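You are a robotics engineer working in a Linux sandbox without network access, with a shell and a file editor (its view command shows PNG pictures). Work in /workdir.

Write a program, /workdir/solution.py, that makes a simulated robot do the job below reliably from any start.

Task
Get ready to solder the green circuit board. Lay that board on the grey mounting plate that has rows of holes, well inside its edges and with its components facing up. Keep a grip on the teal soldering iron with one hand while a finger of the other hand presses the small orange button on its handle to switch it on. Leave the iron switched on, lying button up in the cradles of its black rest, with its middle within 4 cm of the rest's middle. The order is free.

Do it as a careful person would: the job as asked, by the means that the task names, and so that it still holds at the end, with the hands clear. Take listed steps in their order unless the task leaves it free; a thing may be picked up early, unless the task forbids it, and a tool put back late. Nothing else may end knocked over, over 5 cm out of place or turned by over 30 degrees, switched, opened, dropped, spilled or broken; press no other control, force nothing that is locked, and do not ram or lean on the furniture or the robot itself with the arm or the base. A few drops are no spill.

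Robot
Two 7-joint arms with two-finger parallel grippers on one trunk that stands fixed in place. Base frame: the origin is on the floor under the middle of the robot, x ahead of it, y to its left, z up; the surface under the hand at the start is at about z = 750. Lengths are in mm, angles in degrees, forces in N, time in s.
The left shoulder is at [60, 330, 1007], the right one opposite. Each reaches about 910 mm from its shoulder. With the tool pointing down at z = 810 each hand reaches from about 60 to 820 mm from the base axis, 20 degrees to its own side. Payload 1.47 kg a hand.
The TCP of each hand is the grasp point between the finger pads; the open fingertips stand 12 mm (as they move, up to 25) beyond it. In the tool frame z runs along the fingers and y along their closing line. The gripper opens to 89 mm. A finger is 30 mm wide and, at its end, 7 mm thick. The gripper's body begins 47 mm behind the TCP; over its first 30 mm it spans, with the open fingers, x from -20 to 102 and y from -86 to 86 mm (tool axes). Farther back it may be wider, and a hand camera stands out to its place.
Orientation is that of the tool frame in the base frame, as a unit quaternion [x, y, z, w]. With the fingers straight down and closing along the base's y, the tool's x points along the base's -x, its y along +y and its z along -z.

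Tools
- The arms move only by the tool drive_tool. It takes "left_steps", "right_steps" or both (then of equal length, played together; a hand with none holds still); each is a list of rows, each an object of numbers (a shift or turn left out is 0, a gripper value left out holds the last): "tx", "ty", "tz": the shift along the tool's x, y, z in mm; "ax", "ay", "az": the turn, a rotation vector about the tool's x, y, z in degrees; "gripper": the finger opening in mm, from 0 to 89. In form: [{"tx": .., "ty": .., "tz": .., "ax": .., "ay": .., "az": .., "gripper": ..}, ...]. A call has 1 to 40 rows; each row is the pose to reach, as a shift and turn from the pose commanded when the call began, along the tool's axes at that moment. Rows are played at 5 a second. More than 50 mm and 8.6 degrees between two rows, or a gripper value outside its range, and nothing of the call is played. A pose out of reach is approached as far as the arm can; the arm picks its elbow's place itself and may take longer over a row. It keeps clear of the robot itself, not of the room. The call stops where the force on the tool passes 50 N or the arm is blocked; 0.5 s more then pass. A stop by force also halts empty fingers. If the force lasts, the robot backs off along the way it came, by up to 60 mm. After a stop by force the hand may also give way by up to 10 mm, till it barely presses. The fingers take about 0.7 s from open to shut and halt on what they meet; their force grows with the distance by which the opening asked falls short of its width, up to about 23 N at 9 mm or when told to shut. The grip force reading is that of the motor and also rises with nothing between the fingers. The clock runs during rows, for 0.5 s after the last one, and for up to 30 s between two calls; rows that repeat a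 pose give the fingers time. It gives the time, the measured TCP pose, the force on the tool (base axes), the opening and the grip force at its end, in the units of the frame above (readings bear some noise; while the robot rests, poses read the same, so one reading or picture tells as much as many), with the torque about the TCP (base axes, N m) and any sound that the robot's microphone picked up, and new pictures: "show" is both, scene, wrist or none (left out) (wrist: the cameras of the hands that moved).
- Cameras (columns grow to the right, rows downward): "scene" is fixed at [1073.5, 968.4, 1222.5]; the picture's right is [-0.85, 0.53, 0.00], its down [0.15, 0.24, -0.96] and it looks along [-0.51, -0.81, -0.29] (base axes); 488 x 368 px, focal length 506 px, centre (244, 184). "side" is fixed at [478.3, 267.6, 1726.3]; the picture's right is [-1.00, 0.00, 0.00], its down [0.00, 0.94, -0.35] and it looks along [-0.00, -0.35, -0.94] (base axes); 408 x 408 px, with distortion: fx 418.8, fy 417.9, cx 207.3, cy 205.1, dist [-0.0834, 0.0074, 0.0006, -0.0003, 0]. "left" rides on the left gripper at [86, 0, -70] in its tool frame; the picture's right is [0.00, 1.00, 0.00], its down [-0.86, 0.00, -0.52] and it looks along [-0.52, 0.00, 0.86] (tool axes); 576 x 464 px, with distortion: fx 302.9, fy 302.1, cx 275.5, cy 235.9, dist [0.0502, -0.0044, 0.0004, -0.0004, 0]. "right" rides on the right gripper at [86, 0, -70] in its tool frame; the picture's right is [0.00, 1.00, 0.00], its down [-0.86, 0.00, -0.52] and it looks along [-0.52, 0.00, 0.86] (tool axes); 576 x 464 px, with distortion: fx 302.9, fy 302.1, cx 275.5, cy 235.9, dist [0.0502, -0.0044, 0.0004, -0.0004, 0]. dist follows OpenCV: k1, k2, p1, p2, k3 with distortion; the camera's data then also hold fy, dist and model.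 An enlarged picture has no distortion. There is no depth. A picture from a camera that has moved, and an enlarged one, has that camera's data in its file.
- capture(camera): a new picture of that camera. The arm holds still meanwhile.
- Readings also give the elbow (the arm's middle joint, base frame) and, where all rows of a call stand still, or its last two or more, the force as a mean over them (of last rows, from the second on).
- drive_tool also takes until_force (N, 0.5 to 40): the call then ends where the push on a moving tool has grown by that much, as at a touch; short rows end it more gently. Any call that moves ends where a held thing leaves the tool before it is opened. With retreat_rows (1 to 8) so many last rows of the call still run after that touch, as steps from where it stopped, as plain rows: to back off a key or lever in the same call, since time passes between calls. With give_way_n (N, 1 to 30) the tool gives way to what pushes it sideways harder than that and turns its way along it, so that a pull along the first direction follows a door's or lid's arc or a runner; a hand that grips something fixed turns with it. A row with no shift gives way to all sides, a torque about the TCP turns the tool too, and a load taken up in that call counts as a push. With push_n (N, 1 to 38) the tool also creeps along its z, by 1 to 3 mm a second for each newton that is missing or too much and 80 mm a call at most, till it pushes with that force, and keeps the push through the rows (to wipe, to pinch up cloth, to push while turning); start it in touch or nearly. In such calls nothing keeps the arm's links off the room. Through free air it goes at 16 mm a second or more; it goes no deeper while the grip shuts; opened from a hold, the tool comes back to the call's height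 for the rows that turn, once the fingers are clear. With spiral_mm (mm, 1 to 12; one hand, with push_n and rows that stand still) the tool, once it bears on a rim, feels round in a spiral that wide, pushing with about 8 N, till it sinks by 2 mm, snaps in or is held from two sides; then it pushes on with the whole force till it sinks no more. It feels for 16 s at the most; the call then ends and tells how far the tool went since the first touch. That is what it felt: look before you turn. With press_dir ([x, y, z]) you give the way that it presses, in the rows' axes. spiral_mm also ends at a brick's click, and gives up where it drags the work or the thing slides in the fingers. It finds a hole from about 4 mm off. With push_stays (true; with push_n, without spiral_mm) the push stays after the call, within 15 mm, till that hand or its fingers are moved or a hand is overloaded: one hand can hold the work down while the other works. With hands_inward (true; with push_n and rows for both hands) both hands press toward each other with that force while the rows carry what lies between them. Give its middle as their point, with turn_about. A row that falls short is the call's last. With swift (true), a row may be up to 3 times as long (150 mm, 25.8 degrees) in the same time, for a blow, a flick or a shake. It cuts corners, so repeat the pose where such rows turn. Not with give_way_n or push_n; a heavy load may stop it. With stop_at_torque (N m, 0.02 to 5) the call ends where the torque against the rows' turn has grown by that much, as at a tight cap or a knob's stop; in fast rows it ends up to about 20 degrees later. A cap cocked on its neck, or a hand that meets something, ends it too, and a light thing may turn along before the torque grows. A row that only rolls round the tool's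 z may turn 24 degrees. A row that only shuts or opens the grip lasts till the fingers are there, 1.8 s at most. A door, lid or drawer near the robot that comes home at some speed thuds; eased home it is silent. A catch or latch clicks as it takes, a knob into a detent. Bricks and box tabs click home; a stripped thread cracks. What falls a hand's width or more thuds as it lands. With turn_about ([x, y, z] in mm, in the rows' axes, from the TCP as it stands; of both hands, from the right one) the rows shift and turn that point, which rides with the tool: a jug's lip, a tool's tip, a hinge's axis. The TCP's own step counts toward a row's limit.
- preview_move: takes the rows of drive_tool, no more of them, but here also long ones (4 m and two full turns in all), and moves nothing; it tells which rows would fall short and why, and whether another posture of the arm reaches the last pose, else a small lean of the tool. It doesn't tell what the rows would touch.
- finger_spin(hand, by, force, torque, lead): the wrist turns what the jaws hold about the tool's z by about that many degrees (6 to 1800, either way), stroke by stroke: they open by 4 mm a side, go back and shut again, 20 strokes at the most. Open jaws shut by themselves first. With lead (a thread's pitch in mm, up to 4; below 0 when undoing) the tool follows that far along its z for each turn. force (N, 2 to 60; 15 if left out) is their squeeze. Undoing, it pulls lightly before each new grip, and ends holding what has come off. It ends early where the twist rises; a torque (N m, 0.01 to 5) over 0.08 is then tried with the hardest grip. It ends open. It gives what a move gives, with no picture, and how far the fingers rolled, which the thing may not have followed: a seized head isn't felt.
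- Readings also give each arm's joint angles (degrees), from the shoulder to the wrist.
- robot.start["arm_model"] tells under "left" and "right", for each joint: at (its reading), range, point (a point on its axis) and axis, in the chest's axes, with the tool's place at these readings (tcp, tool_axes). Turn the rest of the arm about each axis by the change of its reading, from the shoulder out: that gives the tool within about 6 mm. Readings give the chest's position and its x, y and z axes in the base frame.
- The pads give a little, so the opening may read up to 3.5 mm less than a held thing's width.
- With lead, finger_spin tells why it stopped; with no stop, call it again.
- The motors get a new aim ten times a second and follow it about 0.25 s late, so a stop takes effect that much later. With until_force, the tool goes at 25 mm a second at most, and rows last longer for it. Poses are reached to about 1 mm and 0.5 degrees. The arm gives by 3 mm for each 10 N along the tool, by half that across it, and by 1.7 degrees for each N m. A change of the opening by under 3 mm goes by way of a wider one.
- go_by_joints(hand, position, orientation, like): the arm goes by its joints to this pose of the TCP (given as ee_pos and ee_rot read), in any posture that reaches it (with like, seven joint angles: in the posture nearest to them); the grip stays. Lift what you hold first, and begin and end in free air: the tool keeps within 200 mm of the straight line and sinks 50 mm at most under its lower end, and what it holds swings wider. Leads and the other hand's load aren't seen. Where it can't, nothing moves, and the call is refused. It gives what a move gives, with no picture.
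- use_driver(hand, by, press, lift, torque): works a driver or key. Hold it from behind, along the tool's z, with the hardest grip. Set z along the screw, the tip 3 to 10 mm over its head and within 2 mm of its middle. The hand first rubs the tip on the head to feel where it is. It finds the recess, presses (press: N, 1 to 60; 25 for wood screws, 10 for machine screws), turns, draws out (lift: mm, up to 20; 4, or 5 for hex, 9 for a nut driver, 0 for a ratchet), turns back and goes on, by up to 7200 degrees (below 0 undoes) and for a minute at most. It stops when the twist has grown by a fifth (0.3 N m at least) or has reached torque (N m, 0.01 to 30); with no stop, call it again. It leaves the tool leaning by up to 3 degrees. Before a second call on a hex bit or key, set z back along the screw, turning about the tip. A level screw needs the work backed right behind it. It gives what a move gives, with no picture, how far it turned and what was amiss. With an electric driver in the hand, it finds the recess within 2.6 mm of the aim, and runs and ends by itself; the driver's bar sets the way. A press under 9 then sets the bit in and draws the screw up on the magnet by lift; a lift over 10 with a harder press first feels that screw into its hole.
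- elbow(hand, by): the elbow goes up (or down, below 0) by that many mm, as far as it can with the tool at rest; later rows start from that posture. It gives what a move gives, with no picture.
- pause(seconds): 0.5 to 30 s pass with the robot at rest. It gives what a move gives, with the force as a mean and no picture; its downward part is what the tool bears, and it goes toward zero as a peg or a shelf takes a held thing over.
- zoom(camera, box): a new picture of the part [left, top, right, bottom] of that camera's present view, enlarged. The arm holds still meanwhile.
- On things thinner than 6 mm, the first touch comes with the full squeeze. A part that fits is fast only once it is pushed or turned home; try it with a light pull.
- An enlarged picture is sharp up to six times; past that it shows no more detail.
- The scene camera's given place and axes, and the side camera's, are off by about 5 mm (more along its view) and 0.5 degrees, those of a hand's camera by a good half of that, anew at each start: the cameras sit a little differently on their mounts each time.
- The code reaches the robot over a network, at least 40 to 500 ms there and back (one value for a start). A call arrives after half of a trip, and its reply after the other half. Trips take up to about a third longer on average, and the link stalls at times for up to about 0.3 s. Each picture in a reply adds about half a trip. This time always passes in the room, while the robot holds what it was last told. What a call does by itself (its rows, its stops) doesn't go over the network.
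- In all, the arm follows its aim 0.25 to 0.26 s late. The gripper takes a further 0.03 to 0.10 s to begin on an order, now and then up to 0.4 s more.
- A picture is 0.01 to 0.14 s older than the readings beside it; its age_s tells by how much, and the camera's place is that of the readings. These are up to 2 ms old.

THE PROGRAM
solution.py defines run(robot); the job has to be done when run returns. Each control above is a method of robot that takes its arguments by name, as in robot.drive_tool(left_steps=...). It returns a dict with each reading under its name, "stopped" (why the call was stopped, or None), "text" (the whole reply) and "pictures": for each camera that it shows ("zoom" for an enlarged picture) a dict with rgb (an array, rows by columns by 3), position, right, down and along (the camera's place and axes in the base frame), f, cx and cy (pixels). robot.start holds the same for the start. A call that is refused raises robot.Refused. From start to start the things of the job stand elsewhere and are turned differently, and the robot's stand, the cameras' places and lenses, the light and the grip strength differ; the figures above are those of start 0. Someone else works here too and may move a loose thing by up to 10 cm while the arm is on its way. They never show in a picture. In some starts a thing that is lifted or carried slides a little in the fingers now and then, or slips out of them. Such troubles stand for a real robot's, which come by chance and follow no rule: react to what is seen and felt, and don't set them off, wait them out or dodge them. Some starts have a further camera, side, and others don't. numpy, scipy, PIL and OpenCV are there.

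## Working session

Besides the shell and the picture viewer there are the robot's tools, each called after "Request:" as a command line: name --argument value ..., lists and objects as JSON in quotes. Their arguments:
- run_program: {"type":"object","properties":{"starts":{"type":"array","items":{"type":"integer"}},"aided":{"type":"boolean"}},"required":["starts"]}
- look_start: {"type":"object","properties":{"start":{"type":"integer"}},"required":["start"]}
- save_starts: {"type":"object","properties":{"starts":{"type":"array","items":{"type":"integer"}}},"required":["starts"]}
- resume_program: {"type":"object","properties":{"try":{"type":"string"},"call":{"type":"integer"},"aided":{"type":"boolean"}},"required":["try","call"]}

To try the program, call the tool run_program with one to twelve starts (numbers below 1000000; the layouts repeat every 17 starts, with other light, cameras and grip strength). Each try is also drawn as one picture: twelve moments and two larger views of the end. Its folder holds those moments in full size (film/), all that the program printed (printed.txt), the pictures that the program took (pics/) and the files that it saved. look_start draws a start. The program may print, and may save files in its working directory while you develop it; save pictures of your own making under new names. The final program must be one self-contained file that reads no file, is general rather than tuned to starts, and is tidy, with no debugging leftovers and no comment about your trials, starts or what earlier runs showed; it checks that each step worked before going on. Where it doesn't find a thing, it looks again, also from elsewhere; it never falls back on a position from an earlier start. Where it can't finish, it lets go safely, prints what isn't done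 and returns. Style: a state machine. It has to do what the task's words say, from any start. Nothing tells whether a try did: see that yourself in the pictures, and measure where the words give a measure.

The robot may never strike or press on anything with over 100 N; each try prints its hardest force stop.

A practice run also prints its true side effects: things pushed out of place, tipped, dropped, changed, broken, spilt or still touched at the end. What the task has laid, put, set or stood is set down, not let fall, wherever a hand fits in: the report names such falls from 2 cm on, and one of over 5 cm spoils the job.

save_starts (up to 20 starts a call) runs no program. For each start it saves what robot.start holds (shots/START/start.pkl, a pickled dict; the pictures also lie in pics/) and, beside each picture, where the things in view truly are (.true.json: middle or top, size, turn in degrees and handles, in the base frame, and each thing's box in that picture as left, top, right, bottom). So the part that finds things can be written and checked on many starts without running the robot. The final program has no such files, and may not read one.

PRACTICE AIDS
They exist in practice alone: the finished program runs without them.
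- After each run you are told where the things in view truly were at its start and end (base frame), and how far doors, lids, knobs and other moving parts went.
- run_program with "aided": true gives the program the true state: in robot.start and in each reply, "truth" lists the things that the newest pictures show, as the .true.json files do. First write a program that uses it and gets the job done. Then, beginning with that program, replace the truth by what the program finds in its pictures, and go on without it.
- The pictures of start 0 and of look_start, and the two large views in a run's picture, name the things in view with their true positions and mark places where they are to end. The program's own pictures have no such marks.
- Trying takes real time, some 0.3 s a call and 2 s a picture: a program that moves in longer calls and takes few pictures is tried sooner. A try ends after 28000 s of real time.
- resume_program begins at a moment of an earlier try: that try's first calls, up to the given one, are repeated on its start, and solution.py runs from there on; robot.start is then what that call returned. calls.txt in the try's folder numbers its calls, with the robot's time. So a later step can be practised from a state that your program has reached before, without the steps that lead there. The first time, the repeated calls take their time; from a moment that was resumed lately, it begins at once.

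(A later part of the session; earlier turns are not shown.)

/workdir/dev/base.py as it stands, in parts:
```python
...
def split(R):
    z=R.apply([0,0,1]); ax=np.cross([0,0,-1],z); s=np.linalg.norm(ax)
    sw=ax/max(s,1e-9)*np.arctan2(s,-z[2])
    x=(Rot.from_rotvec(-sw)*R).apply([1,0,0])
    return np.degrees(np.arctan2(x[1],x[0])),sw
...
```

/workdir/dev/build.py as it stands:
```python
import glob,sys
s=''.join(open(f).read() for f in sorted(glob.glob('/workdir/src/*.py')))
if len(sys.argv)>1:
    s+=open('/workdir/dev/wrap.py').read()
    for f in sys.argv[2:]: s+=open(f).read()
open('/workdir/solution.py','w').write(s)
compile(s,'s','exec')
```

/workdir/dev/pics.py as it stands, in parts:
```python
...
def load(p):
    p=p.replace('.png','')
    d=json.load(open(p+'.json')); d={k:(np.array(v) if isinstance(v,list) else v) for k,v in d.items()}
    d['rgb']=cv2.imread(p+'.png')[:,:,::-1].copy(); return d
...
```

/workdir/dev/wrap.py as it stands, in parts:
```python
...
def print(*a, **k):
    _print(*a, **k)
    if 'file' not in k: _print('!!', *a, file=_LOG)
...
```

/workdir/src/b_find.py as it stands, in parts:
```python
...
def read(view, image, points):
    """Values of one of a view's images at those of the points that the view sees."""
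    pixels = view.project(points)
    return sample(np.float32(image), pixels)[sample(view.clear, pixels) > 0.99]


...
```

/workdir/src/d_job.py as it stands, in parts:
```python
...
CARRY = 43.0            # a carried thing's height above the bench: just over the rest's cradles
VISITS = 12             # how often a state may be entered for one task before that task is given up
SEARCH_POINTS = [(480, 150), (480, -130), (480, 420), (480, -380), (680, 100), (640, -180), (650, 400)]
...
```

```bash
cd /workdir && sed -i 's/^VISITS = 12 /VISITS = 20 /' src/d_job.py && python3 dev/build.py dev && ls runs/018_start0 runs/018_start0/pics | head -30
```

```text
runs/018_start0:
calls.txt
film
film.png
log.txt
pics
printed.txt
solution.py
views.pkl

runs/018_start0/pics:
000_left.json
000_left.png
000_right.json
000_right.png
000_scene.json
000_scene.png
000_side.json
000_side.png
007_left.json
007_left.png
009_left.json
009_left.png
025_left.json
025_left.png
031_right.json
031_right.png
035_right.json
035_right.png
039_right.json
```

Request:
run_program --starts '[17,18,19,20,21,22,23,24,25,26]'

```text
start 17: the program ran to its end; ended at 219 s after 135 calls; force stops 0; side effects: none; picture: runs/019_start17/film.png
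truly, at the start (base frame, mm): circuit board middle [438.0, 175.0, 760.0], turned -90.0 degrees; mounting plate top [726.0, 53.0, 766.0], turned -90.0 degrees; soldering iron middle [418.0, -267.0, 759.0], turned 158.0 degrees; soldering iron button middle [440.0, -212.0, 769.0], slid to -0.0 (shut 0.0, open 2.0); iron rest top [608.0, -210.0, 770.0], turned -90.0 degrees; iron rest middle [620.0, -210.0, 767.0], turned -90.0 degrees; nut middle [475.0, -465.0, 754.0], turned -90.0 degrees; bolt middle [400.0, -470.0, 759.0], turned -10.0 degrees; washer middle [520.0, -470.0, 751.0], turned -90.0 degrees; nut middle [485.0, -495.0, 754.0], turned -70.0 degrees; bolt middle [390.0, -505.0, 759.0], turned 7.0 degrees; washer middle [540.0, -500.0, 751.0], turned -90.0 degrees; run switch middle [467.0, -561.0, 794.0], turned to -22.0 degrees (shut -22.0, open 22.0); upper door latch middle [829.0, -315.0, 934.0], turned to 0.0 degrees (shut 0.0, open 90.0); mounting plate middle [726.0, 53.0, 758.0], turned -90.0 degrees; supply lead middle [670.0, -482.0, 753.0]
truly, at the end (base frame, mm): circuit board middle [727.0, 55.0, 776.0], turned -22.0 degrees; mounting plate top [726.0, 53.0, 766.0], turned -90.0 degrees; soldering iron middle [625.0, -210.0, 779.0], turned -90.0 degrees; iron rest top [608.0, -210.0, 770.0], turned -90.0 degrees; bolt middle [400.0, -470.0, 759.0], turned -10.0 degrees; nut middle [475.0, -465.0, 754.0], turned -90.0 degrees; bolt middle [390.0, -505.0, 759.0], turned 7.0 degrees; run switch middle [467.0, -561.0, 794.0], turned to -22.0 degrees (shut -22.0, open 22.0); nut middle [485.0, -495.0, 754.0], turned -70.0 degrees; washer middle [520.0, -470.0, 751.0], turned -90.0 degrees; washer middle [540.0, -500.0, 751.0], turned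 -90.0 degrees; motor test jig middle [485.0, -610.0, 780.0], turned -90.0 degrees; test disc middle [485.0, -650.0, 822.0], turned to -0.0 degrees (shut 0.0, open 360.0); supply lead middle [670.0, -482.0, 753.0]; iron rest middle [620.0, -210.0, 767.0], turned -90.0 degrees; supply lead middle [711.0, -467.0, 753.0]
truly, parts that move: soldering iron button slides from 0 (shut) to 2 (open) mm: -0 at the start, -0 to -0 on the way, -0 at the end; run switch turns from -22 (shut) to 22 (open) degrees: -22 at the start, -22 to -22 on the way, -22 at the end; upper door latch turns from 0 (shut) to 90 (open) degrees: 0 at the start, 0 to 0 on the way, 0 at the end; test disc turns from 0 (shut) to 360 (open) degrees: -0 at the start, -0 to -0 on the way, -0 at the end; space key slides from 0 (shut) to 4 (open) mm: -0 at the start, -0 to -0 on the way, -0 at the end; right alt key slides from 0 (shut) to 4 (open) mm: -0 at the start, -0 to -0 on the way, -0 at the end; system key slides from 0 (shut) to 4 (open) mm: -0 at the start, -0 to -0 on the way, -0 at the end; menu key slides from 0 (shut) to 4 (open) mm: -0 at the start, -0 to -0 on the way, -0 at the end
PICK_BOARD: the circuit board isn't where it was
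SWITCH_ON: the soldering iron is no longer in the right hand
LAY_IRON: the soldering iron is no longer in the right hand
Done: the circuit board lies on the mounting plate with its components up
Done: the soldering iron lies switched on in its rest

start 18: the program ran to its end; ended at 168 s after 100 calls; force stops 0; side effects: none; picture: runs/019_start18/film.png
truly, at the start (base frame, mm): circuit board middle [509.0, 345.0, 760.0], turned -120.0 degrees; mounting plate top [676.0, 153.0, 766.0], turned -90.0 degrees; soldering iron middle [428.0, 107.0, 759.0], turned 153.0 degrees; soldering iron button middle [454.0, 160.0, 769.0], slid to -0.0 (shut 0.0, open 2.0); iron rest top [558.0, -110.0, 770.0], turned -90.0 degrees; tissue middle [689.0, 520.0, 750.0]; phone middle [709.0, 509.0, 754.0], turned -81.0 degrees; iron rest middle [570.0, -110.0, 767.0], turned -90.0 degrees; crumpled tissue middle [678.0, 597.0, 764.0]; upper door latch middle [779.0, -215.0, 934.0], turned to 0.0 degrees (shut 0.0, open 90.0); mounting plate middle [676.0, 153.0, 758.0], turned -90.0 degrees; ctrl key middle [821.0, 320.0, 780.0], slid to -0.0 (shut 0.0, open 4.0); function key middle [821.0, 297.0, 780.0], slid to -0.0 (shut 0.0, open 4.0); barrel plug middle [743.0, -53.0, 755.0], turned -100.0 degrees; spare plug middle [808.0, 540.0, 753.0], turned -115.0 degrees; alt key middle [821.0, 273.0, 780.0], slid to -0.0 (shut 0.0, open 4.0)
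truly, at the end (base frame, mm): circuit board middle [674.0, 152.0, 776.0], turned 164.0 degrees; mounting plate top [676.0, 153.0, 766.0], turned -90.0 degrees; soldering iron middle [578.0, -110.0, 779.0], turned -90.0 degrees; soldering iron button middle [519.0, -110.0, 789.0], slid to -0.0 (shut 0.0, open 2.0); iron rest top [558.0, -110.0, 770.0], turned -90.0 degrees; run switch middle [417.0, -461.0, 794.0], turned to -22.0 degrees (shut -22.0, open 22.0); test disc middle [435.0, -550.0, 822.0], turned to -0.0 degrees (shut 0.0, open 360.0); nut middle [435.0, -395.0, 754.0], turned -70.0 degrees; nut middle [425.0, -365.0, 754.0], turned -90.0 degrees; bolt middle [350.0, -370.0, 759.0], turned -10.0 degrees; bolt middle [340.0, -405.0, 759.0], turned 7.0 degrees; motor test jig middle [435.0, -510.0, 780.0], turned -90.0 degrees; washer middle [470.0, -370.0, 751.0], turned -90.0 degrees; washer middle [490.0, -400.0, 751.0], turned -90.0 degrees; supply lead middle [620.0, -382.0, 753.0]; supply lead middle [661.0, -367.0, 753.0]
truly, parts that move: soldering iron button slides from 0 (shut) to 2 (open) mm: -0 at the start, -0 to -0 on the way, -0 at the end; upper door latch turns from 0 (shut) to 90 (open) degrees: 0 at the start, 0 to 0 on the way, 0 at the end; ctrl key slides from 0 (shut) to 4 (open) mm: -0 at the start, -0 to -0 on the way, -0 at the end; function key slides from 0 (shut) to 4 (open) mm: -0 at the start, -0 to -0 on the way, -0 at the end; alt key slides from 0 (shut) to 4 (open) mm: -0 at the start, -0 to -0 on the way, -0 at the end; test disc turns from 0 (shut) to 360 (open) degrees: -0 at the start, -0 to -0 on the way, -0 at the end; right alt key slides from 0 (shut) to 4 (open) mm: -0 at the start, -0 to -0 on the way,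 -0 at the end; system key slides from 0 (shut) to 4 (open) mm: -0 at the start, -0 to -0 on the way, -0 at the end
Done: the circuit board lies on the mounting plate with its components up
Done: the soldering iron lies switched on in its rest

start 19: the program ran to its end; ended at 142 s after 83 calls; force stops 0; side effects: none; picture: runs/019_start19/film.png
truly, at the start (base frame, mm): circuit board middle [381.0, 352.0, 760.0], turned -52.0 degrees; mounting plate top [726.0, 103.0, 766.0], turned -90.0 degrees; soldering iron middle [396.0, 7.0, 759.0], turned -165.0 degrees; soldering iron button middle [381.0, 64.0, 769.0], slid to -0.0 (shut 0.0, open 2.0); iron rest top [608.0, -160.0, 770.0], turned -90.0 degrees; iron rest middle [620.0, -160.0, 767.0], turned -90.0 degrees; mounting plate middle [726.0, 103.0, 758.0], turned -90.0 degrees; tissue middle [739.0, 470.0, 750.0]; nut middle [475.0, -415.0, 754.0], turned -90.0 degrees; bolt middle [400.0, -420.0, 759.0], turned -10.0 degrees; phone middle [759.0, 459.0, 754.0], turned -81.0 degrees; washer middle [520.0, -420.0, 751.0], turned -90.0 degrees; upper door latch middle [829.0, -265.0, 934.0], turned to 0.0 degrees (shut 0.0, open 90.0); nut middle [485.0, -445.0, 754.0], turned -70.0 degrees; crumpled tissue middle [728.0, 547.0, 764.0]; bolt middle [390.0, -455.0, 759.0], turned 7.0 degrees
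truly, at the end (base frame, mm): circuit board middle [721.0, 100.0, 776.0], turned -19.0 degrees; mounting plate top [726.0, 103.0, 766.0], turned -90.0 degrees; soldering iron middle [626.0, -160.0, 779.0], turned -90.0 degrees; iron rest top [608.0, -160.0, 770.0], turned -90.0 degrees; bolt middle [400.0, -420.0, 759.0], turned -10.0 degrees; run switch middle [467.0, -511.0, 794.0], turned to -22.0 degrees (shut -22.0, open 22.0); bolt middle [390.0, -455.0, 759.0], turned 7.0 degrees; nut middle [475.0, -415.0, 754.0], turned -90.0 degrees; nut middle [485.0, -445.0, 754.0], turned -70.0 degrees; washer middle [520.0, -420.0, 751.0], turned -90.0 degrees; test disc middle [485.0, -600.0, 822.0], turned to -0.0 degrees (shut 0.0, open 360.0); motor test jig middle [485.0, -560.0, 780.0], turned -90.0 degrees; supply lead middle [670.0, -431.0, 753.0]; supply lead middle [712.0, -416.0, 753.0]; iron rest middle [620.0, -160.0, 767.0], turned -90.0 degrees; tissue middle [739.0, 470.0, 750.0]
truly, parts that move: soldering iron button slides from 0 (shut) to 2 (open) mm: -0 at the start, -0 to -0 on the way, -0 at the end; upper door latch turns from 0 (shut) to 90 (open) degrees: 0 at the start, 0 to 0 on the way, 0 at the end; test disc turns from 0 (shut) to 360 (open) degrees: -0 at the start, -0 to -0 on the way, -0 at the end; right alt key slides from 0 (shut) to 4 (open) mm: -0 at the start, -0 to -0 on the way, -0 at the end; system key slides from 0 (shut) to 4 (open) mm: -0 at the start, -0 to -0 on the way, -0 at the end; space key slides from 0 (shut) to 4 (open) mm: -0 at the start, -0 to -0 on the way, -0 at the end; menu key slides from 0 (shut) to 4 (open) mm: -0 at the start, -0 to -0 on the way, -0 at the end; comma key slides from 0 (shut) to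 4 (open) mm: -0 at the start, -0 to -0 on the way, -0 at the end
PICK_IRON: the soldering iron isn't where it was
Done: the circuit board lies on the mounting plate with its components up
Done: the soldering iron lies switched on in its rest

start 20: the program ran to its end; ended at 127 s after 66 calls; force stops 0; side effects: none; picture: runs/019_start20/film.png
truly, at the start (base frame, mm): circuit board middle [472.0, 195.0, 760.0], turned -26.0 degrees; mounting plate top [726.0, 153.0, 766.0], turned -90.0 degrees; soldering iron middle [424.0, 24.0, 759.0], turned -20.0 degrees; soldering iron button middle [403.0, -32.0, 769.0], slid to -0.0 (shut 0.0, open 2.0); iron rest top [608.0, -110.0, 770.0], turned -90.0 degrees; iron rest middle [620.0, -110.0, 767.0], turned -90.0 degrees; nut middle [475.0, -365.0, 754.0], turned -90.0 degrees; bolt middle [400.0, -370.0, 759.0], turned -10.0 degrees; washer middle [520.0, -370.0, 751.0], turned -90.0 degrees; nut middle [485.0, -395.0, 754.0], turned -70.0 degrees; bolt middle [390.0, -405.0, 759.0], turned 7.0 degrees; washer middle [540.0, -400.0, 751.0], turned -90.0 degrees; upper door latch middle [829.0, -215.0, 934.0], turned to 0.0 degrees (shut 0.0, open 90.0); mounting plate middle [726.0, 153.0, 758.0], turned -90.0 degrees; supply lead middle [670.0, -382.0, 753.0]; barrel plug middle [793.0, -53.0, 755.0], turned -100.0 degrees
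truly, at the end (base frame, mm): circuit board middle [723.0, 153.0, 776.0], turned -15.0 degrees; mounting plate top [726.0, 153.0, 766.0], turned -90.0 degrees; soldering iron middle [626.0, -110.0, 779.0], turned -90.0 degrees; soldering iron button middle [567.0, -110.0, 789.0], slid to -0.0 (shut 0.0, open 2.0); iron rest top [608.0, -110.0, 770.0], turned -90.0 degrees; run switch middle [467.0, -461.0, 794.0], turned to -22.0 degrees (shut -22.0, open 22.0); bolt middle [390.0, -405.0, 759.0], turned 7.0 degrees; bolt middle [400.0, -370.0, 759.0], turned -10.0 degrees; test disc middle [485.0, -550.0, 822.0], turned to -0.0 degrees (shut 0.0, open 360.0); nut middle [475.0, -365.0, 754.0], turned -90.0 degrees; nut middle [485.0, -395.0, 754.0], turned -70.0 degrees; motor test jig middle [485.0, -510.0, 780.0], turned -90.0 degrees; washer middle [520.0, -370.0, 751.0], turned -90.0 degrees; washer middle [540.0, -400.0, 751.0], turned -90.0 degrees; supply lead middle [670.0, -382.0, 753.0]; supply lead middle [711.0, -367.0, 753.0]
truly, parts that move: soldering iron button slides from 0 (shut) to 2 (open) mm: -0 at the start, -0 to -0 on the way, -0 at the end; upper door latch turns from 0 (shut) to 90 (open) degrees: 0 at the start, 0 to 0 on the way, 0 at the end; test disc turns from 0 (shut) to 360 (open) degrees: -0 at the start, -0 to -0 on the way, -0 at the end; right alt key slides from 0 (shut) to 4 (open) mm: -0 at the start, -0 to -0 on the way, -0 at the end; system key slides from 0 (shut) to 4 (open) mm: -0 at the start, -0 to -0 on the way, -0 at the end; space key slides from 0 (shut) to 4 (open) mm: -0 at the start, -0 to -0 on the way, -0 at the end; menu key slides from 0 (shut) to 4 (open) mm: -0 at the start, -0 to -0 on the way,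 -0 at the end; comma key slides from 0 (shut) to 4 (open) mm: -0 at the start, -0 to -0 on the way, -0 at the end
Done: the circuit board lies on the mounting plate with its components up
Done: the soldering iron lies switched on in its rest

start 21: the program ran to its end; ended at 157 s after 88 calls; force stops 0; side effects: none; picture: runs/019_start21/film.png
truly, at the start (base frame, mm): circuit board middle [423.0, 299.0, 760.0], turned 108.0 degrees; mounting plate top [776.0, 103.0, 766.0], turned -90.0 degrees; soldering iron middle [553.0, 7.0, 759.0], turned -61.0 degrees; soldering iron button middle [501.0, -21.0, 769.0], slid to -0.0 (shut 0.0, open 2.0); iron rest top [658.0, -160.0, 770.0], turned -90.0 degrees; iron rest middle [670.0, -160.0, 767.0], turned -90.0 degrees; nut middle [525.0, -415.0, 754.0], turned -90.0 degrees; bolt middle [450.0, -420.0, 759.0], turned -10.0 degrees; washer middle [570.0, -420.0, 751.0], turned -90.0 degrees; nut middle [535.0, -445.0, 754.0], turned -70.0 degrees; bolt middle [440.0, -455.0, 759.0], turned 7.0 degrees; washer middle [590.0, -450.0, 751.0], turned -90.0 degrees; supply lead middle [720.0, -432.0, 753.0]; mounting plate middle [776.0, 103.0, 758.0], turned -90.0 degrees; motor test jig middle [535.0, -560.0, 780.0], turned -90.0 degrees; upper door latch middle [879.0, -265.0, 934.0], turned to 0.0 degrees (shut 0.0, open 90.0)
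truly, at the end (base frame, mm): circuit board middle [777.0, 103.0, 776.0], turned 162.0 degrees; mounting plate top [776.0, 103.0, 766.0], turned -90.0 degrees; soldering iron middle [677.0, -160.0, 779.0], turned -90.0 degrees; iron rest top [658.0, -160.0, 770.0], turned -90.0 degrees; bolt middle [450.0, -420.0, 759.0], turned -10.0 degrees; bolt middle [440.0, -455.0, 759.0], turned 7.0 degrees; run switch middle [517.0, -511.0, 794.0], turned to -22.0 degrees (shut -22.0, open 22.0); nut middle [525.0, -415.0, 754.0], turned -90.0 degrees; test disc middle [535.0, -600.0, 822.0], turned to -0.0 degrees (shut 0.0, open 360.0); motor test jig middle [535.0, -560.0, 780.0], turned -90.0 degrees; supply lead middle [720.0, -432.0, 753.0]; supply lead middle [761.0, -417.0, 753.0]; iron rest middle [670.0, -160.0, 767.0], turned -90.0 degrees; circuit board middle [600.0, -730.0, 760.0], turned -86.0 degrees; tissue middle [789.0, 470.0, 750.0]; crumpled tissue middle [778.0, 547.0, 764.0]
truly, parts that move: soldering iron button slides from 0 (shut) to 2 (open) mm: -0 at the start, -0 to -0 on the way, -0 at the end; upper door latch turns from 0 (shut) to 90 (open) degrees: 0 at the start, 0 to 0 on the way, 0 at the end; test disc turns from 0 (shut) to 360 (open) degrees: -0 at the start, -0 to -0 on the way, -0 at the end; space key slides from 0 (shut) to 4 (open) mm: -0 at the start, -0 to -0 on the way, -0 at the end; right alt key slides from 0 (shut) to 4 (open) mm: -0 at the start, -0 to -0 on the way, -0 at the end; system key slides from 0 (shut) to 4 (open) mm: -0 at the start, -0 to -0 on the way, -0 at the end; menu key slides from 0 (shut) to 4 (open) mm: -0 at the start, -0 to -0 on the way, -0 at the end; comma key slides from 0 (shut) to 4 (open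) mm: -0 at the start, -0 to -0 on the way, -0 at the end
LAY_BOARD: the circuit board is no longer in the left hand
Done: the circuit board lies on the mounting plate with its components up
Done: the soldering iron lies switched on in its rest

start 22: the program ran to its end; ended at 217 s after 105 calls; force stops 0; side effects: none; picture: runs/019_start22/film.png
truly, at the start (base frame, mm): circuit board middle [504.0, 350.0, 760.0], turned -173.0 degrees; mounting plate top [726.0, 153.0, 766.0], turned -90.0 degrees; soldering iron middle [534.0, 170.0, 759.0], turned 9.0 degrees; soldering iron button middle [543.0, 111.0, 769.0], slid to -0.0 (shut 0.0, open 2.0); iron rest top [608.0, -110.0, 770.0], turned -90.0 degrees; iron rest middle [620.0, -110.0, 767.0], turned -90.0 degrees; nut middle [475.0, -365.0, 754.0], turned -90.0 degrees; bolt middle [400.0, -370.0, 759.0], turned -10.0 degrees; washer middle [520.0, -370.0, 751.0], turned -90.0 degrees; nut middle [485.0, -395.0, 754.0], turned -70.0 degrees; bolt middle [390.0, -405.0, 759.0], turned 7.0 degrees; upper door latch middle [829.0, -215.0, 934.0], turned to 0.0 degrees (shut 0.0, open 90.0); washer middle [540.0, -400.0, 751.0], turned -90.0 degrees; supply lead middle [670.0, -382.0, 753.0]; barrel plug middle [793.0, -53.0, 755.0], turned -100.0 degrees
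truly, at the end (base frame, mm): circuit board middle [722.0, 151.0, 776.0], turned 165.0 degrees; mounting plate top [726.0, 153.0, 766.0], turned -90.0 degrees; soldering iron middle [626.0, -110.0, 779.0], turned -90.0 degrees; iron rest top [608.0, -110.0, 770.0], turned -90.0 degrees; run switch middle [467.0, -461.0, 794.0], turned to -22.0 degrees (shut -22.0, open 22.0); bolt middle [390.0, -405.0, 759.0], turned 7.0 degrees; bolt middle [400.0, -370.0, 759.0], turned -10.0 degrees; test disc middle [485.0, -550.0, 822.0], turned to -0.0 degrees (shut 0.0, open 360.0); nut middle [475.0, -365.0, 754.0], turned -90.0 degrees; nut middle [485.0, -395.0, 754.0], turned -70.0 degrees; motor test jig middle [485.0, -510.0, 780.0], turned -90.0 degrees; washer middle [520.0, -370.0, 751.0], turned -90.0 degrees; washer middle [540.0, -400.0, 751.0], turned -90.0 degrees; supply lead middle [670.0, -382.0, 753.0]; supply lead middle [711.0, -367.0, 753.0]; circuit board middle [550.0, -680.0, 760.0], turned -86.0 degrees
truly, parts that move: soldering iron button slides from 0 (shut) to 2 (open) mm: -0 at the start, -0 to -0 on the way, -0 at the end; upper door latch turns from 0 (shut) to 90 (open) degrees: 0 at the start, 0 to 0 on the way, 0 at the end; test disc turns from 0 (shut) to 360 (open) degrees: -0 at the start, -0 to -0 on the way, -0 at the end; right alt key slides from 0 (shut) to 4 (open) mm: -0 at the start, -0 to -0 on the way, -0 at the end; system key slides from 0 (shut) to 4 (open) mm: -0 at the start, -0 to -0 on the way, -0 at the end; space key slides from 0 (shut) to 4 (open) mm: -0 at the start, -0 to -0 on the way, -0 at the end; menu key slides from 0 (shut) to 4 (open) mm: -0 at the start, -0 to -0 on the way, -0 at the end; comma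 key slides from 0 (shut) to 4 (open) mm: -0 at the start, -0 to -0 on the way, -0 at the end
PICK_IRON: the soldering iron isn't where it was
Done: the circuit board lies on the mounting plate with its components up
Done: the soldering iron lies switched on in its rest

start 23: the program ran to its end; ended at 181 s after 101 calls; force stops 0; side effects: none; picture: runs/019_start23/film.png
truly, at the start (base frame, mm): circuit board middle [495.0, 310.0, 760.0], turned -62.0 degrees; mounting plate top [726.0, 153.0, 766.0], turned -90.0 degrees; soldering iron middle [501.0, -14.0, 759.0], turned 116.0 degrees; soldering iron button middle [554.0, 12.0, 769.0], slid to -0.0 (shut 0.0, open 2.0); iron rest top [608.0, -110.0, 770.0], turned -90.0 degrees; iron rest middle [620.0, -110.0, 767.0], turned -90.0 degrees; nut middle [475.0, -365.0, 754.0], turned -90.0 degrees; bolt middle [400.0, -370.0, 759.0], turned -10.0 degrees; washer middle [520.0, -370.0, 751.0], turned -90.0 degrees; nut middle [485.0, -395.0, 754.0], turned -70.0 degrees; washer middle [540.0, -400.0, 751.0], turned -90.0 degrees; bolt middle [390.0, -405.0, 759.0], turned 7.0 degrees; supply lead middle [670.0, -382.0, 753.0]; mounting plate middle [726.0, 153.0, 758.0], turned -90.0 degrees; supply lead middle [711.0, -367.0, 753.0]; barrel plug middle [793.0, -53.0, 755.0], turned -100.0 degrees
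truly, at the end (base frame, mm): circuit board middle [726.0, 154.0, 776.0], turned -15.0 degrees; mounting plate top [726.0, 153.0, 766.0], turned -90.0 degrees; soldering iron middle [626.0, -109.0, 779.0], turned -90.0 degrees; soldering iron button middle [567.0, -109.0, 789.0], slid to -0.0 (shut 0.0, open 2.0); iron rest top [608.0, -110.0, 770.0], turned -90.0 degrees; run switch middle [467.0, -461.0, 794.0], turned to -22.0 degrees (shut -22.0, open 22.0); bolt middle [390.0, -405.0, 759.0], turned 7.0 degrees; bolt middle [400.0, -370.0, 759.0], turned -10.0 degrees; test disc middle [485.0, -550.0, 822.0], turned to -0.0 degrees (shut 0.0, open 360.0); nut middle [475.0, -365.0, 754.0], turned -90.0 degrees; nut middle [485.0, -395.0, 754.0], turned -70.0 degrees; motor test jig middle [485.0, -510.0, 780.0], turned -90.0 degrees; washer middle [520.0, -370.0, 751.0], turned -90.0 degrees; washer middle [540.0, -400.0, 751.0], turned -90.0 degrees; supply lead middle [670.0, -382.0, 753.0]; supply lead middle [711.0, -367.0, 753.0]
truly, parts that move: soldering iron button slides from 0 (shut) to 2 (open) mm: -0 at the start, -0 to -0 on the way, -0 at the end; test disc turns from 0 (shut) to 360 (open) degrees: -0 at the start, -0 to -0 on the way, -0 at the end; space key slides from 0 (shut) to 4 (open) mm: -0 at the start, -0 to -0 on the way, -0 at the end; right alt key slides from 0 (shut) to 4 (open) mm: -0 at the start, -0 to -0 on the way, -0 at the end; system key slides from 0 (shut) to 4 (open) mm: -0 at the start, -0 to -0 on the way, -0 at the end; menu key slides from 0 (shut) to 4 (open) mm: -0 at the start, -0 to -0 on the way, -0 at the end; comma key slides from 0 (shut) to 4 (open) mm: -0 at the start, -0 to -0 on the way, -0 at the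 end; letter m key slides from 0 (shut) to 4 (open) mm: -0 at the start, -0 to -0 on the way, -0 at the end
PICK_BOARD: the circuit board isn't where it was
Done: the circuit board lies on the mounting plate with its components up
Done: the soldering iron lies switched on in its rest

start 24: the program ran to its end; ended at 149 s after 76 calls; force stops 0; side effects: none; picture: runs/019_start24/film.png
truly, at the start (base frame, mm): circuit board middle [429.0, 254.0, 760.0], turned -136.0 degrees; mounting plate top [776.0, 53.0, 766.0], turned -90.0 degrees; soldering iron middle [453.0, 24.0, 759.0], turned 10.0 degrees; soldering iron button middle [463.0, -35.0, 769.0], slid to -0.0 (shut 0.0, open 2.0); iron rest top [658.0, -210.0, 770.0], turned -90.0 degrees; iron rest middle [670.0, -210.0, 767.0], turned -90.0 degrees; mounting plate middle [776.0, 53.0, 758.0], turned -90.0 degrees; bolt middle [450.0, -470.0, 759.0], turned -10.0 degrees; nut middle [525.0, -465.0, 754.0], turned -90.0 degrees; tissue middle [789.0, 420.0, 750.0]; washer middle [570.0, -470.0, 751.0], turned -90.0 degrees; bolt middle [440.0, -505.0, 759.0], turned 7.0 degrees; phone middle [809.0, 409.0, 754.0], turned -81.0 degrees; nut middle [535.0, -495.0, 754.0], turned -70.0 degrees
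truly, at the end (base frame, mm): circuit board middle [774.0, 54.0, 776.0], turned 159.0 degrees; mounting plate top [776.0, 53.0, 766.0], turned -90.0 degrees; soldering iron middle [677.0, -210.0, 779.0], turned -90.0 degrees; iron rest top [658.0, -210.0, 770.0], turned -90.0 degrees; bolt middle [450.0, -470.0, 759.0], turned -10.0 degrees; bolt middle [440.0, -505.0, 759.0], turned 7.0 degrees; nut middle [525.0, -465.0, 754.0], turned -90.0 degrees; run switch middle [517.0, -561.0, 794.0], turned to -22.0 degrees (shut -22.0, open 22.0); motor test jig middle [535.0, -610.0, 780.0], turned -90.0 degrees; test disc middle [535.0, -650.0, 822.0], turned to -0.0 degrees (shut 0.0, open 360.0); supply lead middle [720.0, -482.0, 753.0]; iron rest middle [670.0, -210.0, 767.0], turned -90.0 degrees; supply lead middle [761.0, -467.0, 753.0]; crumpled tissue middle [778.0, 497.0, 764.0]; tissue middle [789.0, 420.0, 750.0]
truly, parts that move: soldering iron button slides from 0 (shut) to 2 (open) mm: -0 at the start, -0 to -0 on the way, -0 at the end; test disc turns from 0 (shut) to 360 (open) degrees: -0 at the start, -0 to -0 on the way, -0 at the end; space key slides from 0 (shut) to 4 (open) mm: -0 at the start, -0 to -0 on the way, -0 at the end; right alt key slides from 0 (shut) to 4 (open) mm: -0 at the start, -0 to -0 on the way, -0 at the end; system key slides from 0 (shut) to 4 (open) mm: -0 at the start, -0 to -0 on the way, -0 at the end; menu key slides from 0 (shut) to 4 (open) mm: -0 at the start, -0 to -0 on the way, -0 at the end; comma key slides from 0 (shut) to 4 (open) mm: -0 at the start, -0 to -0 on the way, -0 at the end; letter m key slides from 0 (shut) to 4 (open) mm: -0 at the start, -0 to -0 on the way, -0 at the end
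PICK_BOARD: the circuit board isn't where it was
Done: the circuit board lies on the mounting plate with its components up
Done: the soldering iron lies switched on in its rest

start 25: the program ran to its end; ended at 194 s after 108 calls; force stops 0; side effects: none; picture: runs/019_start25/film.png
truly, at the start (base frame, mm): circuit board middle [469.0, 340.0, 760.0], turned 144.0 degrees; mounting plate top [676.0, 103.0, 766.0], turned -90.0 degrees; soldering iron middle [384.0, 102.0, 759.0], turned -77.0 degrees; iron rest top [558.0, -160.0, 770.0], turned -90.0 degrees; iron rest middle [570.0, -160.0, 767.0], turned -90.0 degrees; steel parts dish middle [410.0, 860.0, 771.0], turned -90.0 degrees; mounting plate middle [676.0, 103.0, 758.0], turned -90.0 degrees; barrel plug middle [743.0, -103.0, 755.0], turned -100.0 degrees; upper door latch middle [779.0, -265.0, 934.0], turned to 0.0 degrees (shut 0.0, open 90.0); nut middle [425.0, -415.0, 754.0], turned -90.0 degrees; right arrow key middle [822.0, -56.0, 780.0], slid to -0.0 (shut 0.0, open 4.0); down arrow key middle [822.0, -37.0, 780.0], slid to -0.0 (shut 0.0, open 4.0); left arrow key middle [822.0, -18.0, 780.0], slid to -0.0 (shut 0.0, open 4.0); washer middle [470.0, -420.0, 751.0], turned -90.0 degrees; right ctrl key middle [822.0, 9.0, 780.0], slid to -0.0 (shut 0.0, open 4.0); lower door latch middle [779.0, -265.0, 781.0], turned to -0.0 degrees (shut 0.0, open 90.0)
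truly, at the end (base frame, mm): circuit board middle [673.0, 102.0, 776.0], turned 160.0 degrees; mounting plate top [676.0, 103.0, 766.0], turned -90.0 degrees; soldering iron middle [577.0, -160.0, 779.0], turned -90.0 degrees; iron rest top [558.0, -160.0, 770.0], turned -90.0 degrees; run switch middle [417.0, -511.0, 794.0], turned to -22.0 degrees (shut -22.0, open 22.0); nut middle [425.0, -415.0, 754.0], turned -90.0 degrees; nut middle [435.0, -445.0, 754.0], turned -70.0 degrees; bolt middle [350.0, -420.0, 759.0], turned -10.0 degrees; washer middle [470.0, -420.0, 751.0], turned -90.0 degrees; bolt middle [340.0, -455.0, 759.0], turned 7.0 degrees; washer middle [490.0, -450.0, 751.0], turned -90.0 degrees; test disc middle [435.0, -600.0, 822.0], turned to -0.0 degrees (shut 0.0, open 360.0); motor test jig middle [435.0, -560.0, 780.0], turned -90.0 degrees; supply lead middle [620.0, -431.0, 753.0]; supply lead middle [662.0, -416.0, 753.0]; iron rest middle [570.0, -160.0, 767.0], turned -90.0 degrees
truly, parts that move: upper door latch turns from 0 (shut) to 90 (open) degrees: 0 at the start, 0 to 0 on the way, 0 at the end; right arrow key slides from 0 (shut) to 4 (open) mm: -0 at the start, -0 to -0 on the way, -0 at the end; down arrow key slides from 0 (shut) to 4 (open) mm: -0 at the start, -0 to -0 on the way, -0 at the end; left arrow key slides from 0 (shut) to 4 (open) mm: -0 at the start, -0 to -0 on the way, -0 at the end; right ctrl key slides from 0 (shut) to 4 (open) mm: -0 at the start, -0 to -0 on the way, -0 at the end; lower door latch turns from 0 (shut) to 90 (open) degrees: -0 at the start, -0 to -0 on the way, -0 at the end; test disc turns from 0 (shut) to 360 (open) degrees: -0 at the start, -0 to -0 on the way, -0 at the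 end; right alt key slides from 0 (shut) to 4 (open) mm: -0 at the start, -0 to -0 on the way, -0 at the end
PICK_IRON: the soldering iron isn't where it was
PICK_IRON: the soldering iron is no longer in the right hand
Done: the circuit board lies on the mounting plate with its components up
Done: the soldering iron lies switched on in its rest

start 26: the program ran to its end; ended at 135 s after 68 calls; force stops 0; side effects: none; picture: runs/019_start26/film.png
truly, at the start (base frame, mm): circuit board middle [487.0, -18.0, 760.0], turned 159.0 degrees; mounting plate top [726.0, 103.0, 766.0], turned -90.0 degrees; soldering iron middle [398.0, -179.0, 759.0], turned -146.0 degrees; soldering iron button middle [365.0, -130.0, 769.0], slid to -0.0 (shut 0.0, open 2.0); iron rest top [608.0, -160.0, 770.0], turned -90.0 degrees; nut middle [475.0, -415.0, 754.0], turned -90.0 degrees; washer middle [520.0, -420.0, 751.0], turned -90.0 degrees; run switch middle [467.0, -511.0, 794.0], turned to -22.0 degrees (shut -22.0, open 22.0); nut middle [485.0, -445.0, 754.0], turned -70.0 degrees; bolt middle [400.0, -420.0, 759.0], turned -10.0 degrees; washer middle [540.0, -450.0, 751.0], turned -90.0 degrees; mounting plate middle [726.0, 103.0, 758.0], turned -90.0 degrees; bolt middle [390.0, -455.0, 759.0], turned 7.0 degrees; test disc middle [485.0, -600.0, 822.0], turned to -0.0 degrees (shut 0.0, open 360.0); motor test jig middle [485.0, -560.0, 780.0], turned -90.0 degrees; supply lead middle [670.0, -431.0, 753.0]
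truly, at the end (base frame, mm): circuit board middle [726.0, 100.0, 776.0], turned 161.0 degrees; mounting plate top [726.0, 103.0, 766.0], turned -90.0 degrees; soldering iron middle [628.0, -160.0, 779.0], turned -90.0 degrees; iron rest top [608.0, -160.0, 770.0], turned -90.0 degrees; bolt middle [400.0, -420.0, 759.0], turned -10.0 degrees; run switch middle [467.0, -511.0, 794.0], turned to -22.0 degrees (shut -22.0, open 22.0); bolt middle [390.0, -455.0, 759.0], turned 7.0 degrees; nut middle [475.0, -415.0, 754.0], turned -90.0 degrees; nut middle [485.0, -445.0, 754.0], turned -70.0 degrees; washer middle [520.0, -420.0, 751.0], turned -90.0 degrees; washer middle [540.0, -450.0, 751.0], turned -90.0 degrees; test disc middle [485.0, -600.0, 822.0], turned to -0.0 degrees (shut 0.0, open 360.0); motor test jig middle [485.0, -560.0, 780.0], turned -90.0 degrees; supply lead middle [670.0, -431.0, 753.0]; supply lead middle [712.0, -416.0, 753.0]; iron rest middle [620.0, -160.0, 767.0], turned -90.0 degrees
truly, parts that move: soldering iron button slides from 0 (shut) to 2 (open) mm: -0 at the start, -0 to -0 on the way, -0 at the end; run switch turns from -22 (shut) to 22 (open) degrees: -22 at the start, -22 to -22 on the way, -22 at the end; test disc turns from 0 (shut) to 360 (open) degrees: -0 at the start, -0 to -0 on the way, -0 at the end; right alt key slides from 0 (shut) to 4 (open) mm: -0 at the start, -0 to -0 on the way, -0 at the end; system key slides from 0 (shut) to 4 (open) mm: -0 at the start, -0 to -0 on the way, -0 at the end; space key slides from 0 (shut) to 4 (open) mm: -0 at the start, -0 to -0 on the way, -0 at the end; menu key slides from 0 (shut) to 4 (open) mm: -0 at the start, -0 to -0 on the way, -0 at the end; comma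 key slides from 0 (shut) to 4 (open) mm: -0 at the start, -0 to -0 on the way, -0 at the end
Done: the circuit board lies on the mounting plate with its components up
Done: the soldering iron lies switched on in its rest
```

```bash
cd /workdir && cat > dev/endsheet.py <<'EOF'
# last picture of the iron and of the board in each run
import sys,glob,json,cv2,numpy as np,os,re
L={0:(726,53),1:(676,153),2:(726,103),3:(726,153),4:(776,103),5:(726,153),6:(726,153),7:(776,53),8:(676,103),9:(726,103)}
def plate(s):
    for f in glob.glob(f'/workdir/shots/{s%17}/pics/*.true.json'):
        for t in json.load(open(f))['things']:
            if t['name']=='mounting plate' and 'top' in t: return np.array(t['top'])
def proj(j,P):
    l=np.array([j['right'],j['down'],j['along']])@(P-np.array(j['position']))
    return np.array([j['cx']+j['f']*l[0]/l[2],j['cy']+j['f']*l[1]/l[2]]),l[2]
def last(run,P,dmax,size):
    for f in sorted(glob.glob(f'/workdir/runs/{run}/pics/*.json'),reverse=True):
        if 'true' in f or not re.search('left|right',os.path.basename(f)): continue
        j=json.load(open(f)); c,d=proj(j,P)
        if 0<d<dmax and 60<c[0]<516 and 50<c[1]<330:
            im=cv2.imread(f[:-4]+'png'); r=int(size*j['f']/d)
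            im=cv2.copyMakeBorder(im,400,400,400,400,0); x,y=(c+400).astype(int)
            im=cv2.resize(im[y-r:y+r,x-r:x+r],(260,260),interpolation=cv2.INTER_CUBIC)
            cv2.putText(im,run[4:]+' #'+os.path.basename(f)[:3],(3,16),0,.5,(255,255,255),1); return im
    return np.zeros((260,260,3),np.uint8)
ims=[]
for run in sys.argv[1:]:
    run=os.path.basename(run.rstrip('/')); p=plate(int(run.split('start')[1]))
    ims+= [last(run,p+(-106-28,-263,18),260,95), last(run,p+(0,0,10),420,130)]
while len(ims)%6: ims.append(ims[0]*0)
cv2.imwrite('dev/v.png',np.vstack([np.hstack(ims[i:i+6]) for i in range(0,len(ims),6)]))
EOF
python3 dev/endsheet.py runs/019_*; grep -l '"circuit board"' runs/0*/pics/*.true.json 2>/dev/null | head -0; python3 - <<'EOF'
import json,glob
for f in sorted(glob.glob('/workdir/shots/*/pics/*.true.json')):
    for t in json.load(open(f))['things']:
        if t['name']=='circuit board' and t['centre'][1]<-500: print(f,t)
EOF
```

```text
(no output)
```

View /workdir/dev/v.png

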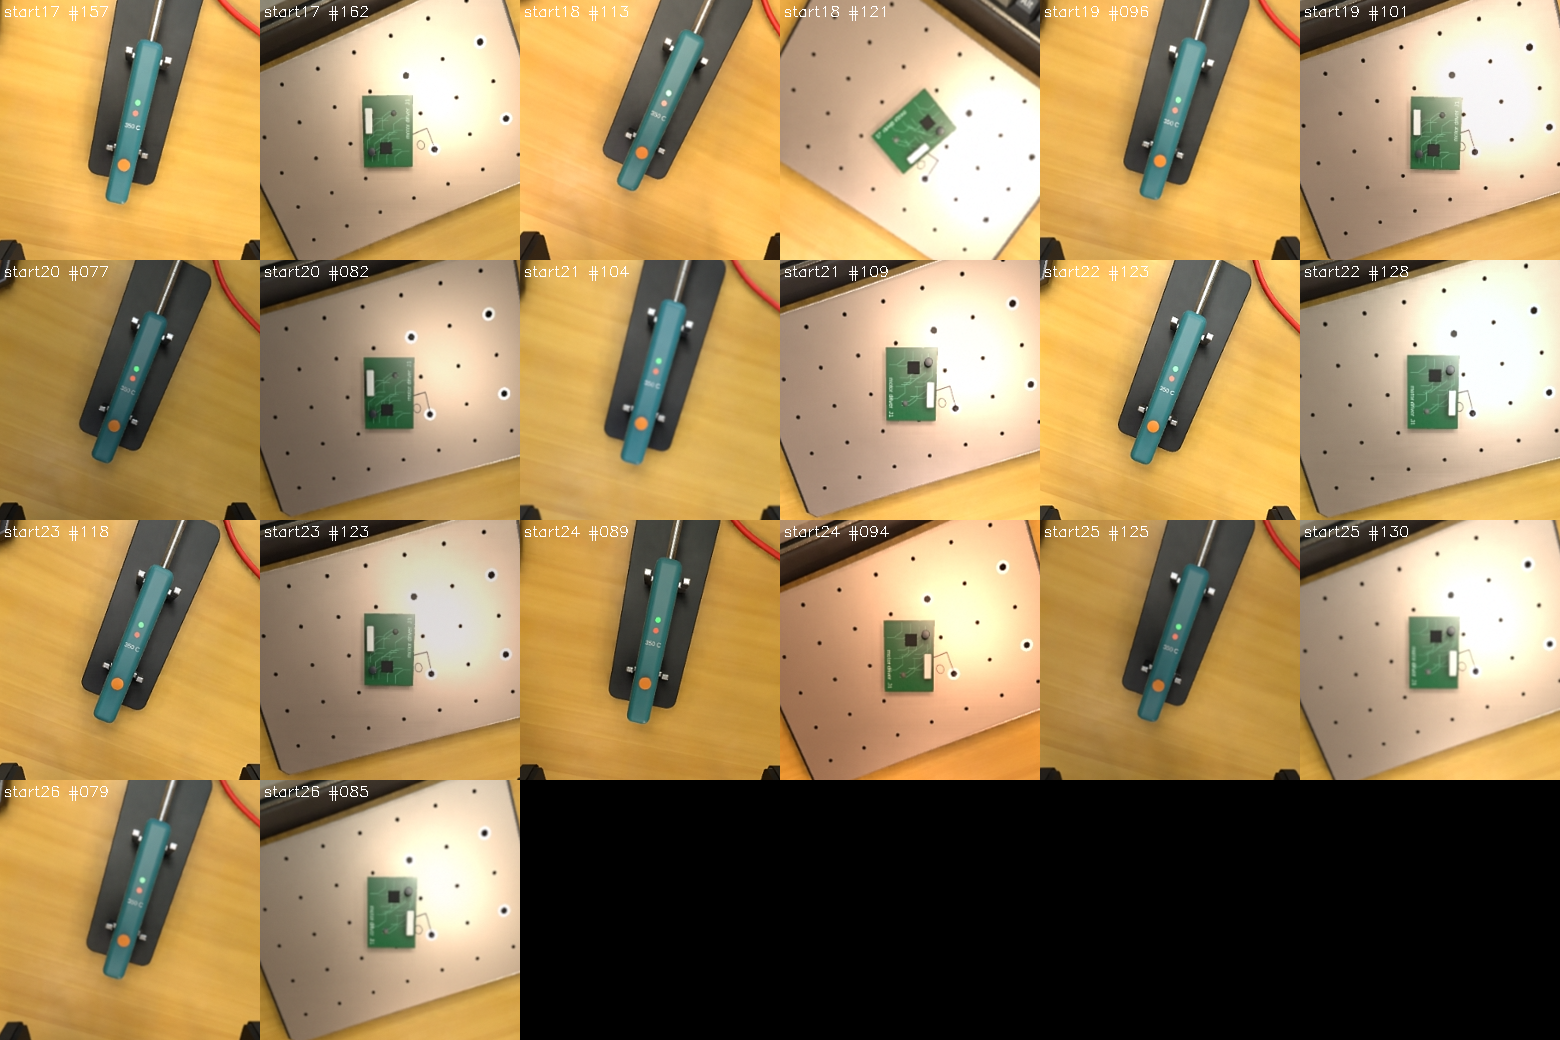

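```bash
cd /workdir && cat > dev/other.py <<'EOF'
exec(open('dev/endsheet.py').read().split('ims=[]')[0])
out=[]
for run in sorted(glob.glob('/workdir/runs/01[6-9]_*')):
    P=plate(int(run.split('start')[1]))+(-176,-833,-6)
    for f in sorted(glob.glob(run+'/pics/*.json')):
        if 'true' in f: continue
        j=json.load(open(f)); c,d=proj(j,P); im=None
        if d>0 and 10<c[0]<2*j['cx']-10 and 10<c[1]<2*j['cy']-10: out.append((d,f,c,j))
out.sort(key=lambda o:o[0]); print(len(out)); ims=[]
for d,f,c,j in out[:4]+out[len(out)//2:len(out)//2+2]:
    print(d,f,c); im=cv2.imread(f[:-4]+'png'); cv2.circle(im,tuple(c.astype(int)),40,(255,0,255),1); ims.append(cv2.resize(im,(500,400)))
cv2.imwrite('dev/v.png',np.vstack([np.hstack(ims[:3]),np.hstack(ims[3:6])]))
EOF
python3 dev/other.py
```

```text
18
536.6459599999998 /workdir/runs/018_start8/pics/192_right.json [400.16976397 451.41842958]
1118.63297 /workdir/runs/019_start26/pics/000_side.json [27.83308906 54.54564959]
1124.81752 /workdir/runs/019_start20/pics/000_side.json [347.96426193  31.73388967]
1321.4613399999998 /workdir/runs/016_start16/pics/000_scene.json [ 12.25302438 168.58018148]
1468.83483 /workdir/runs/019_start18/pics/000_scene.json [ 92.21112811 140.30828055]
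1522.70569 /workdir/runs/019_start22/pics/000_scene.json [341.76512734 164.35212799]
```

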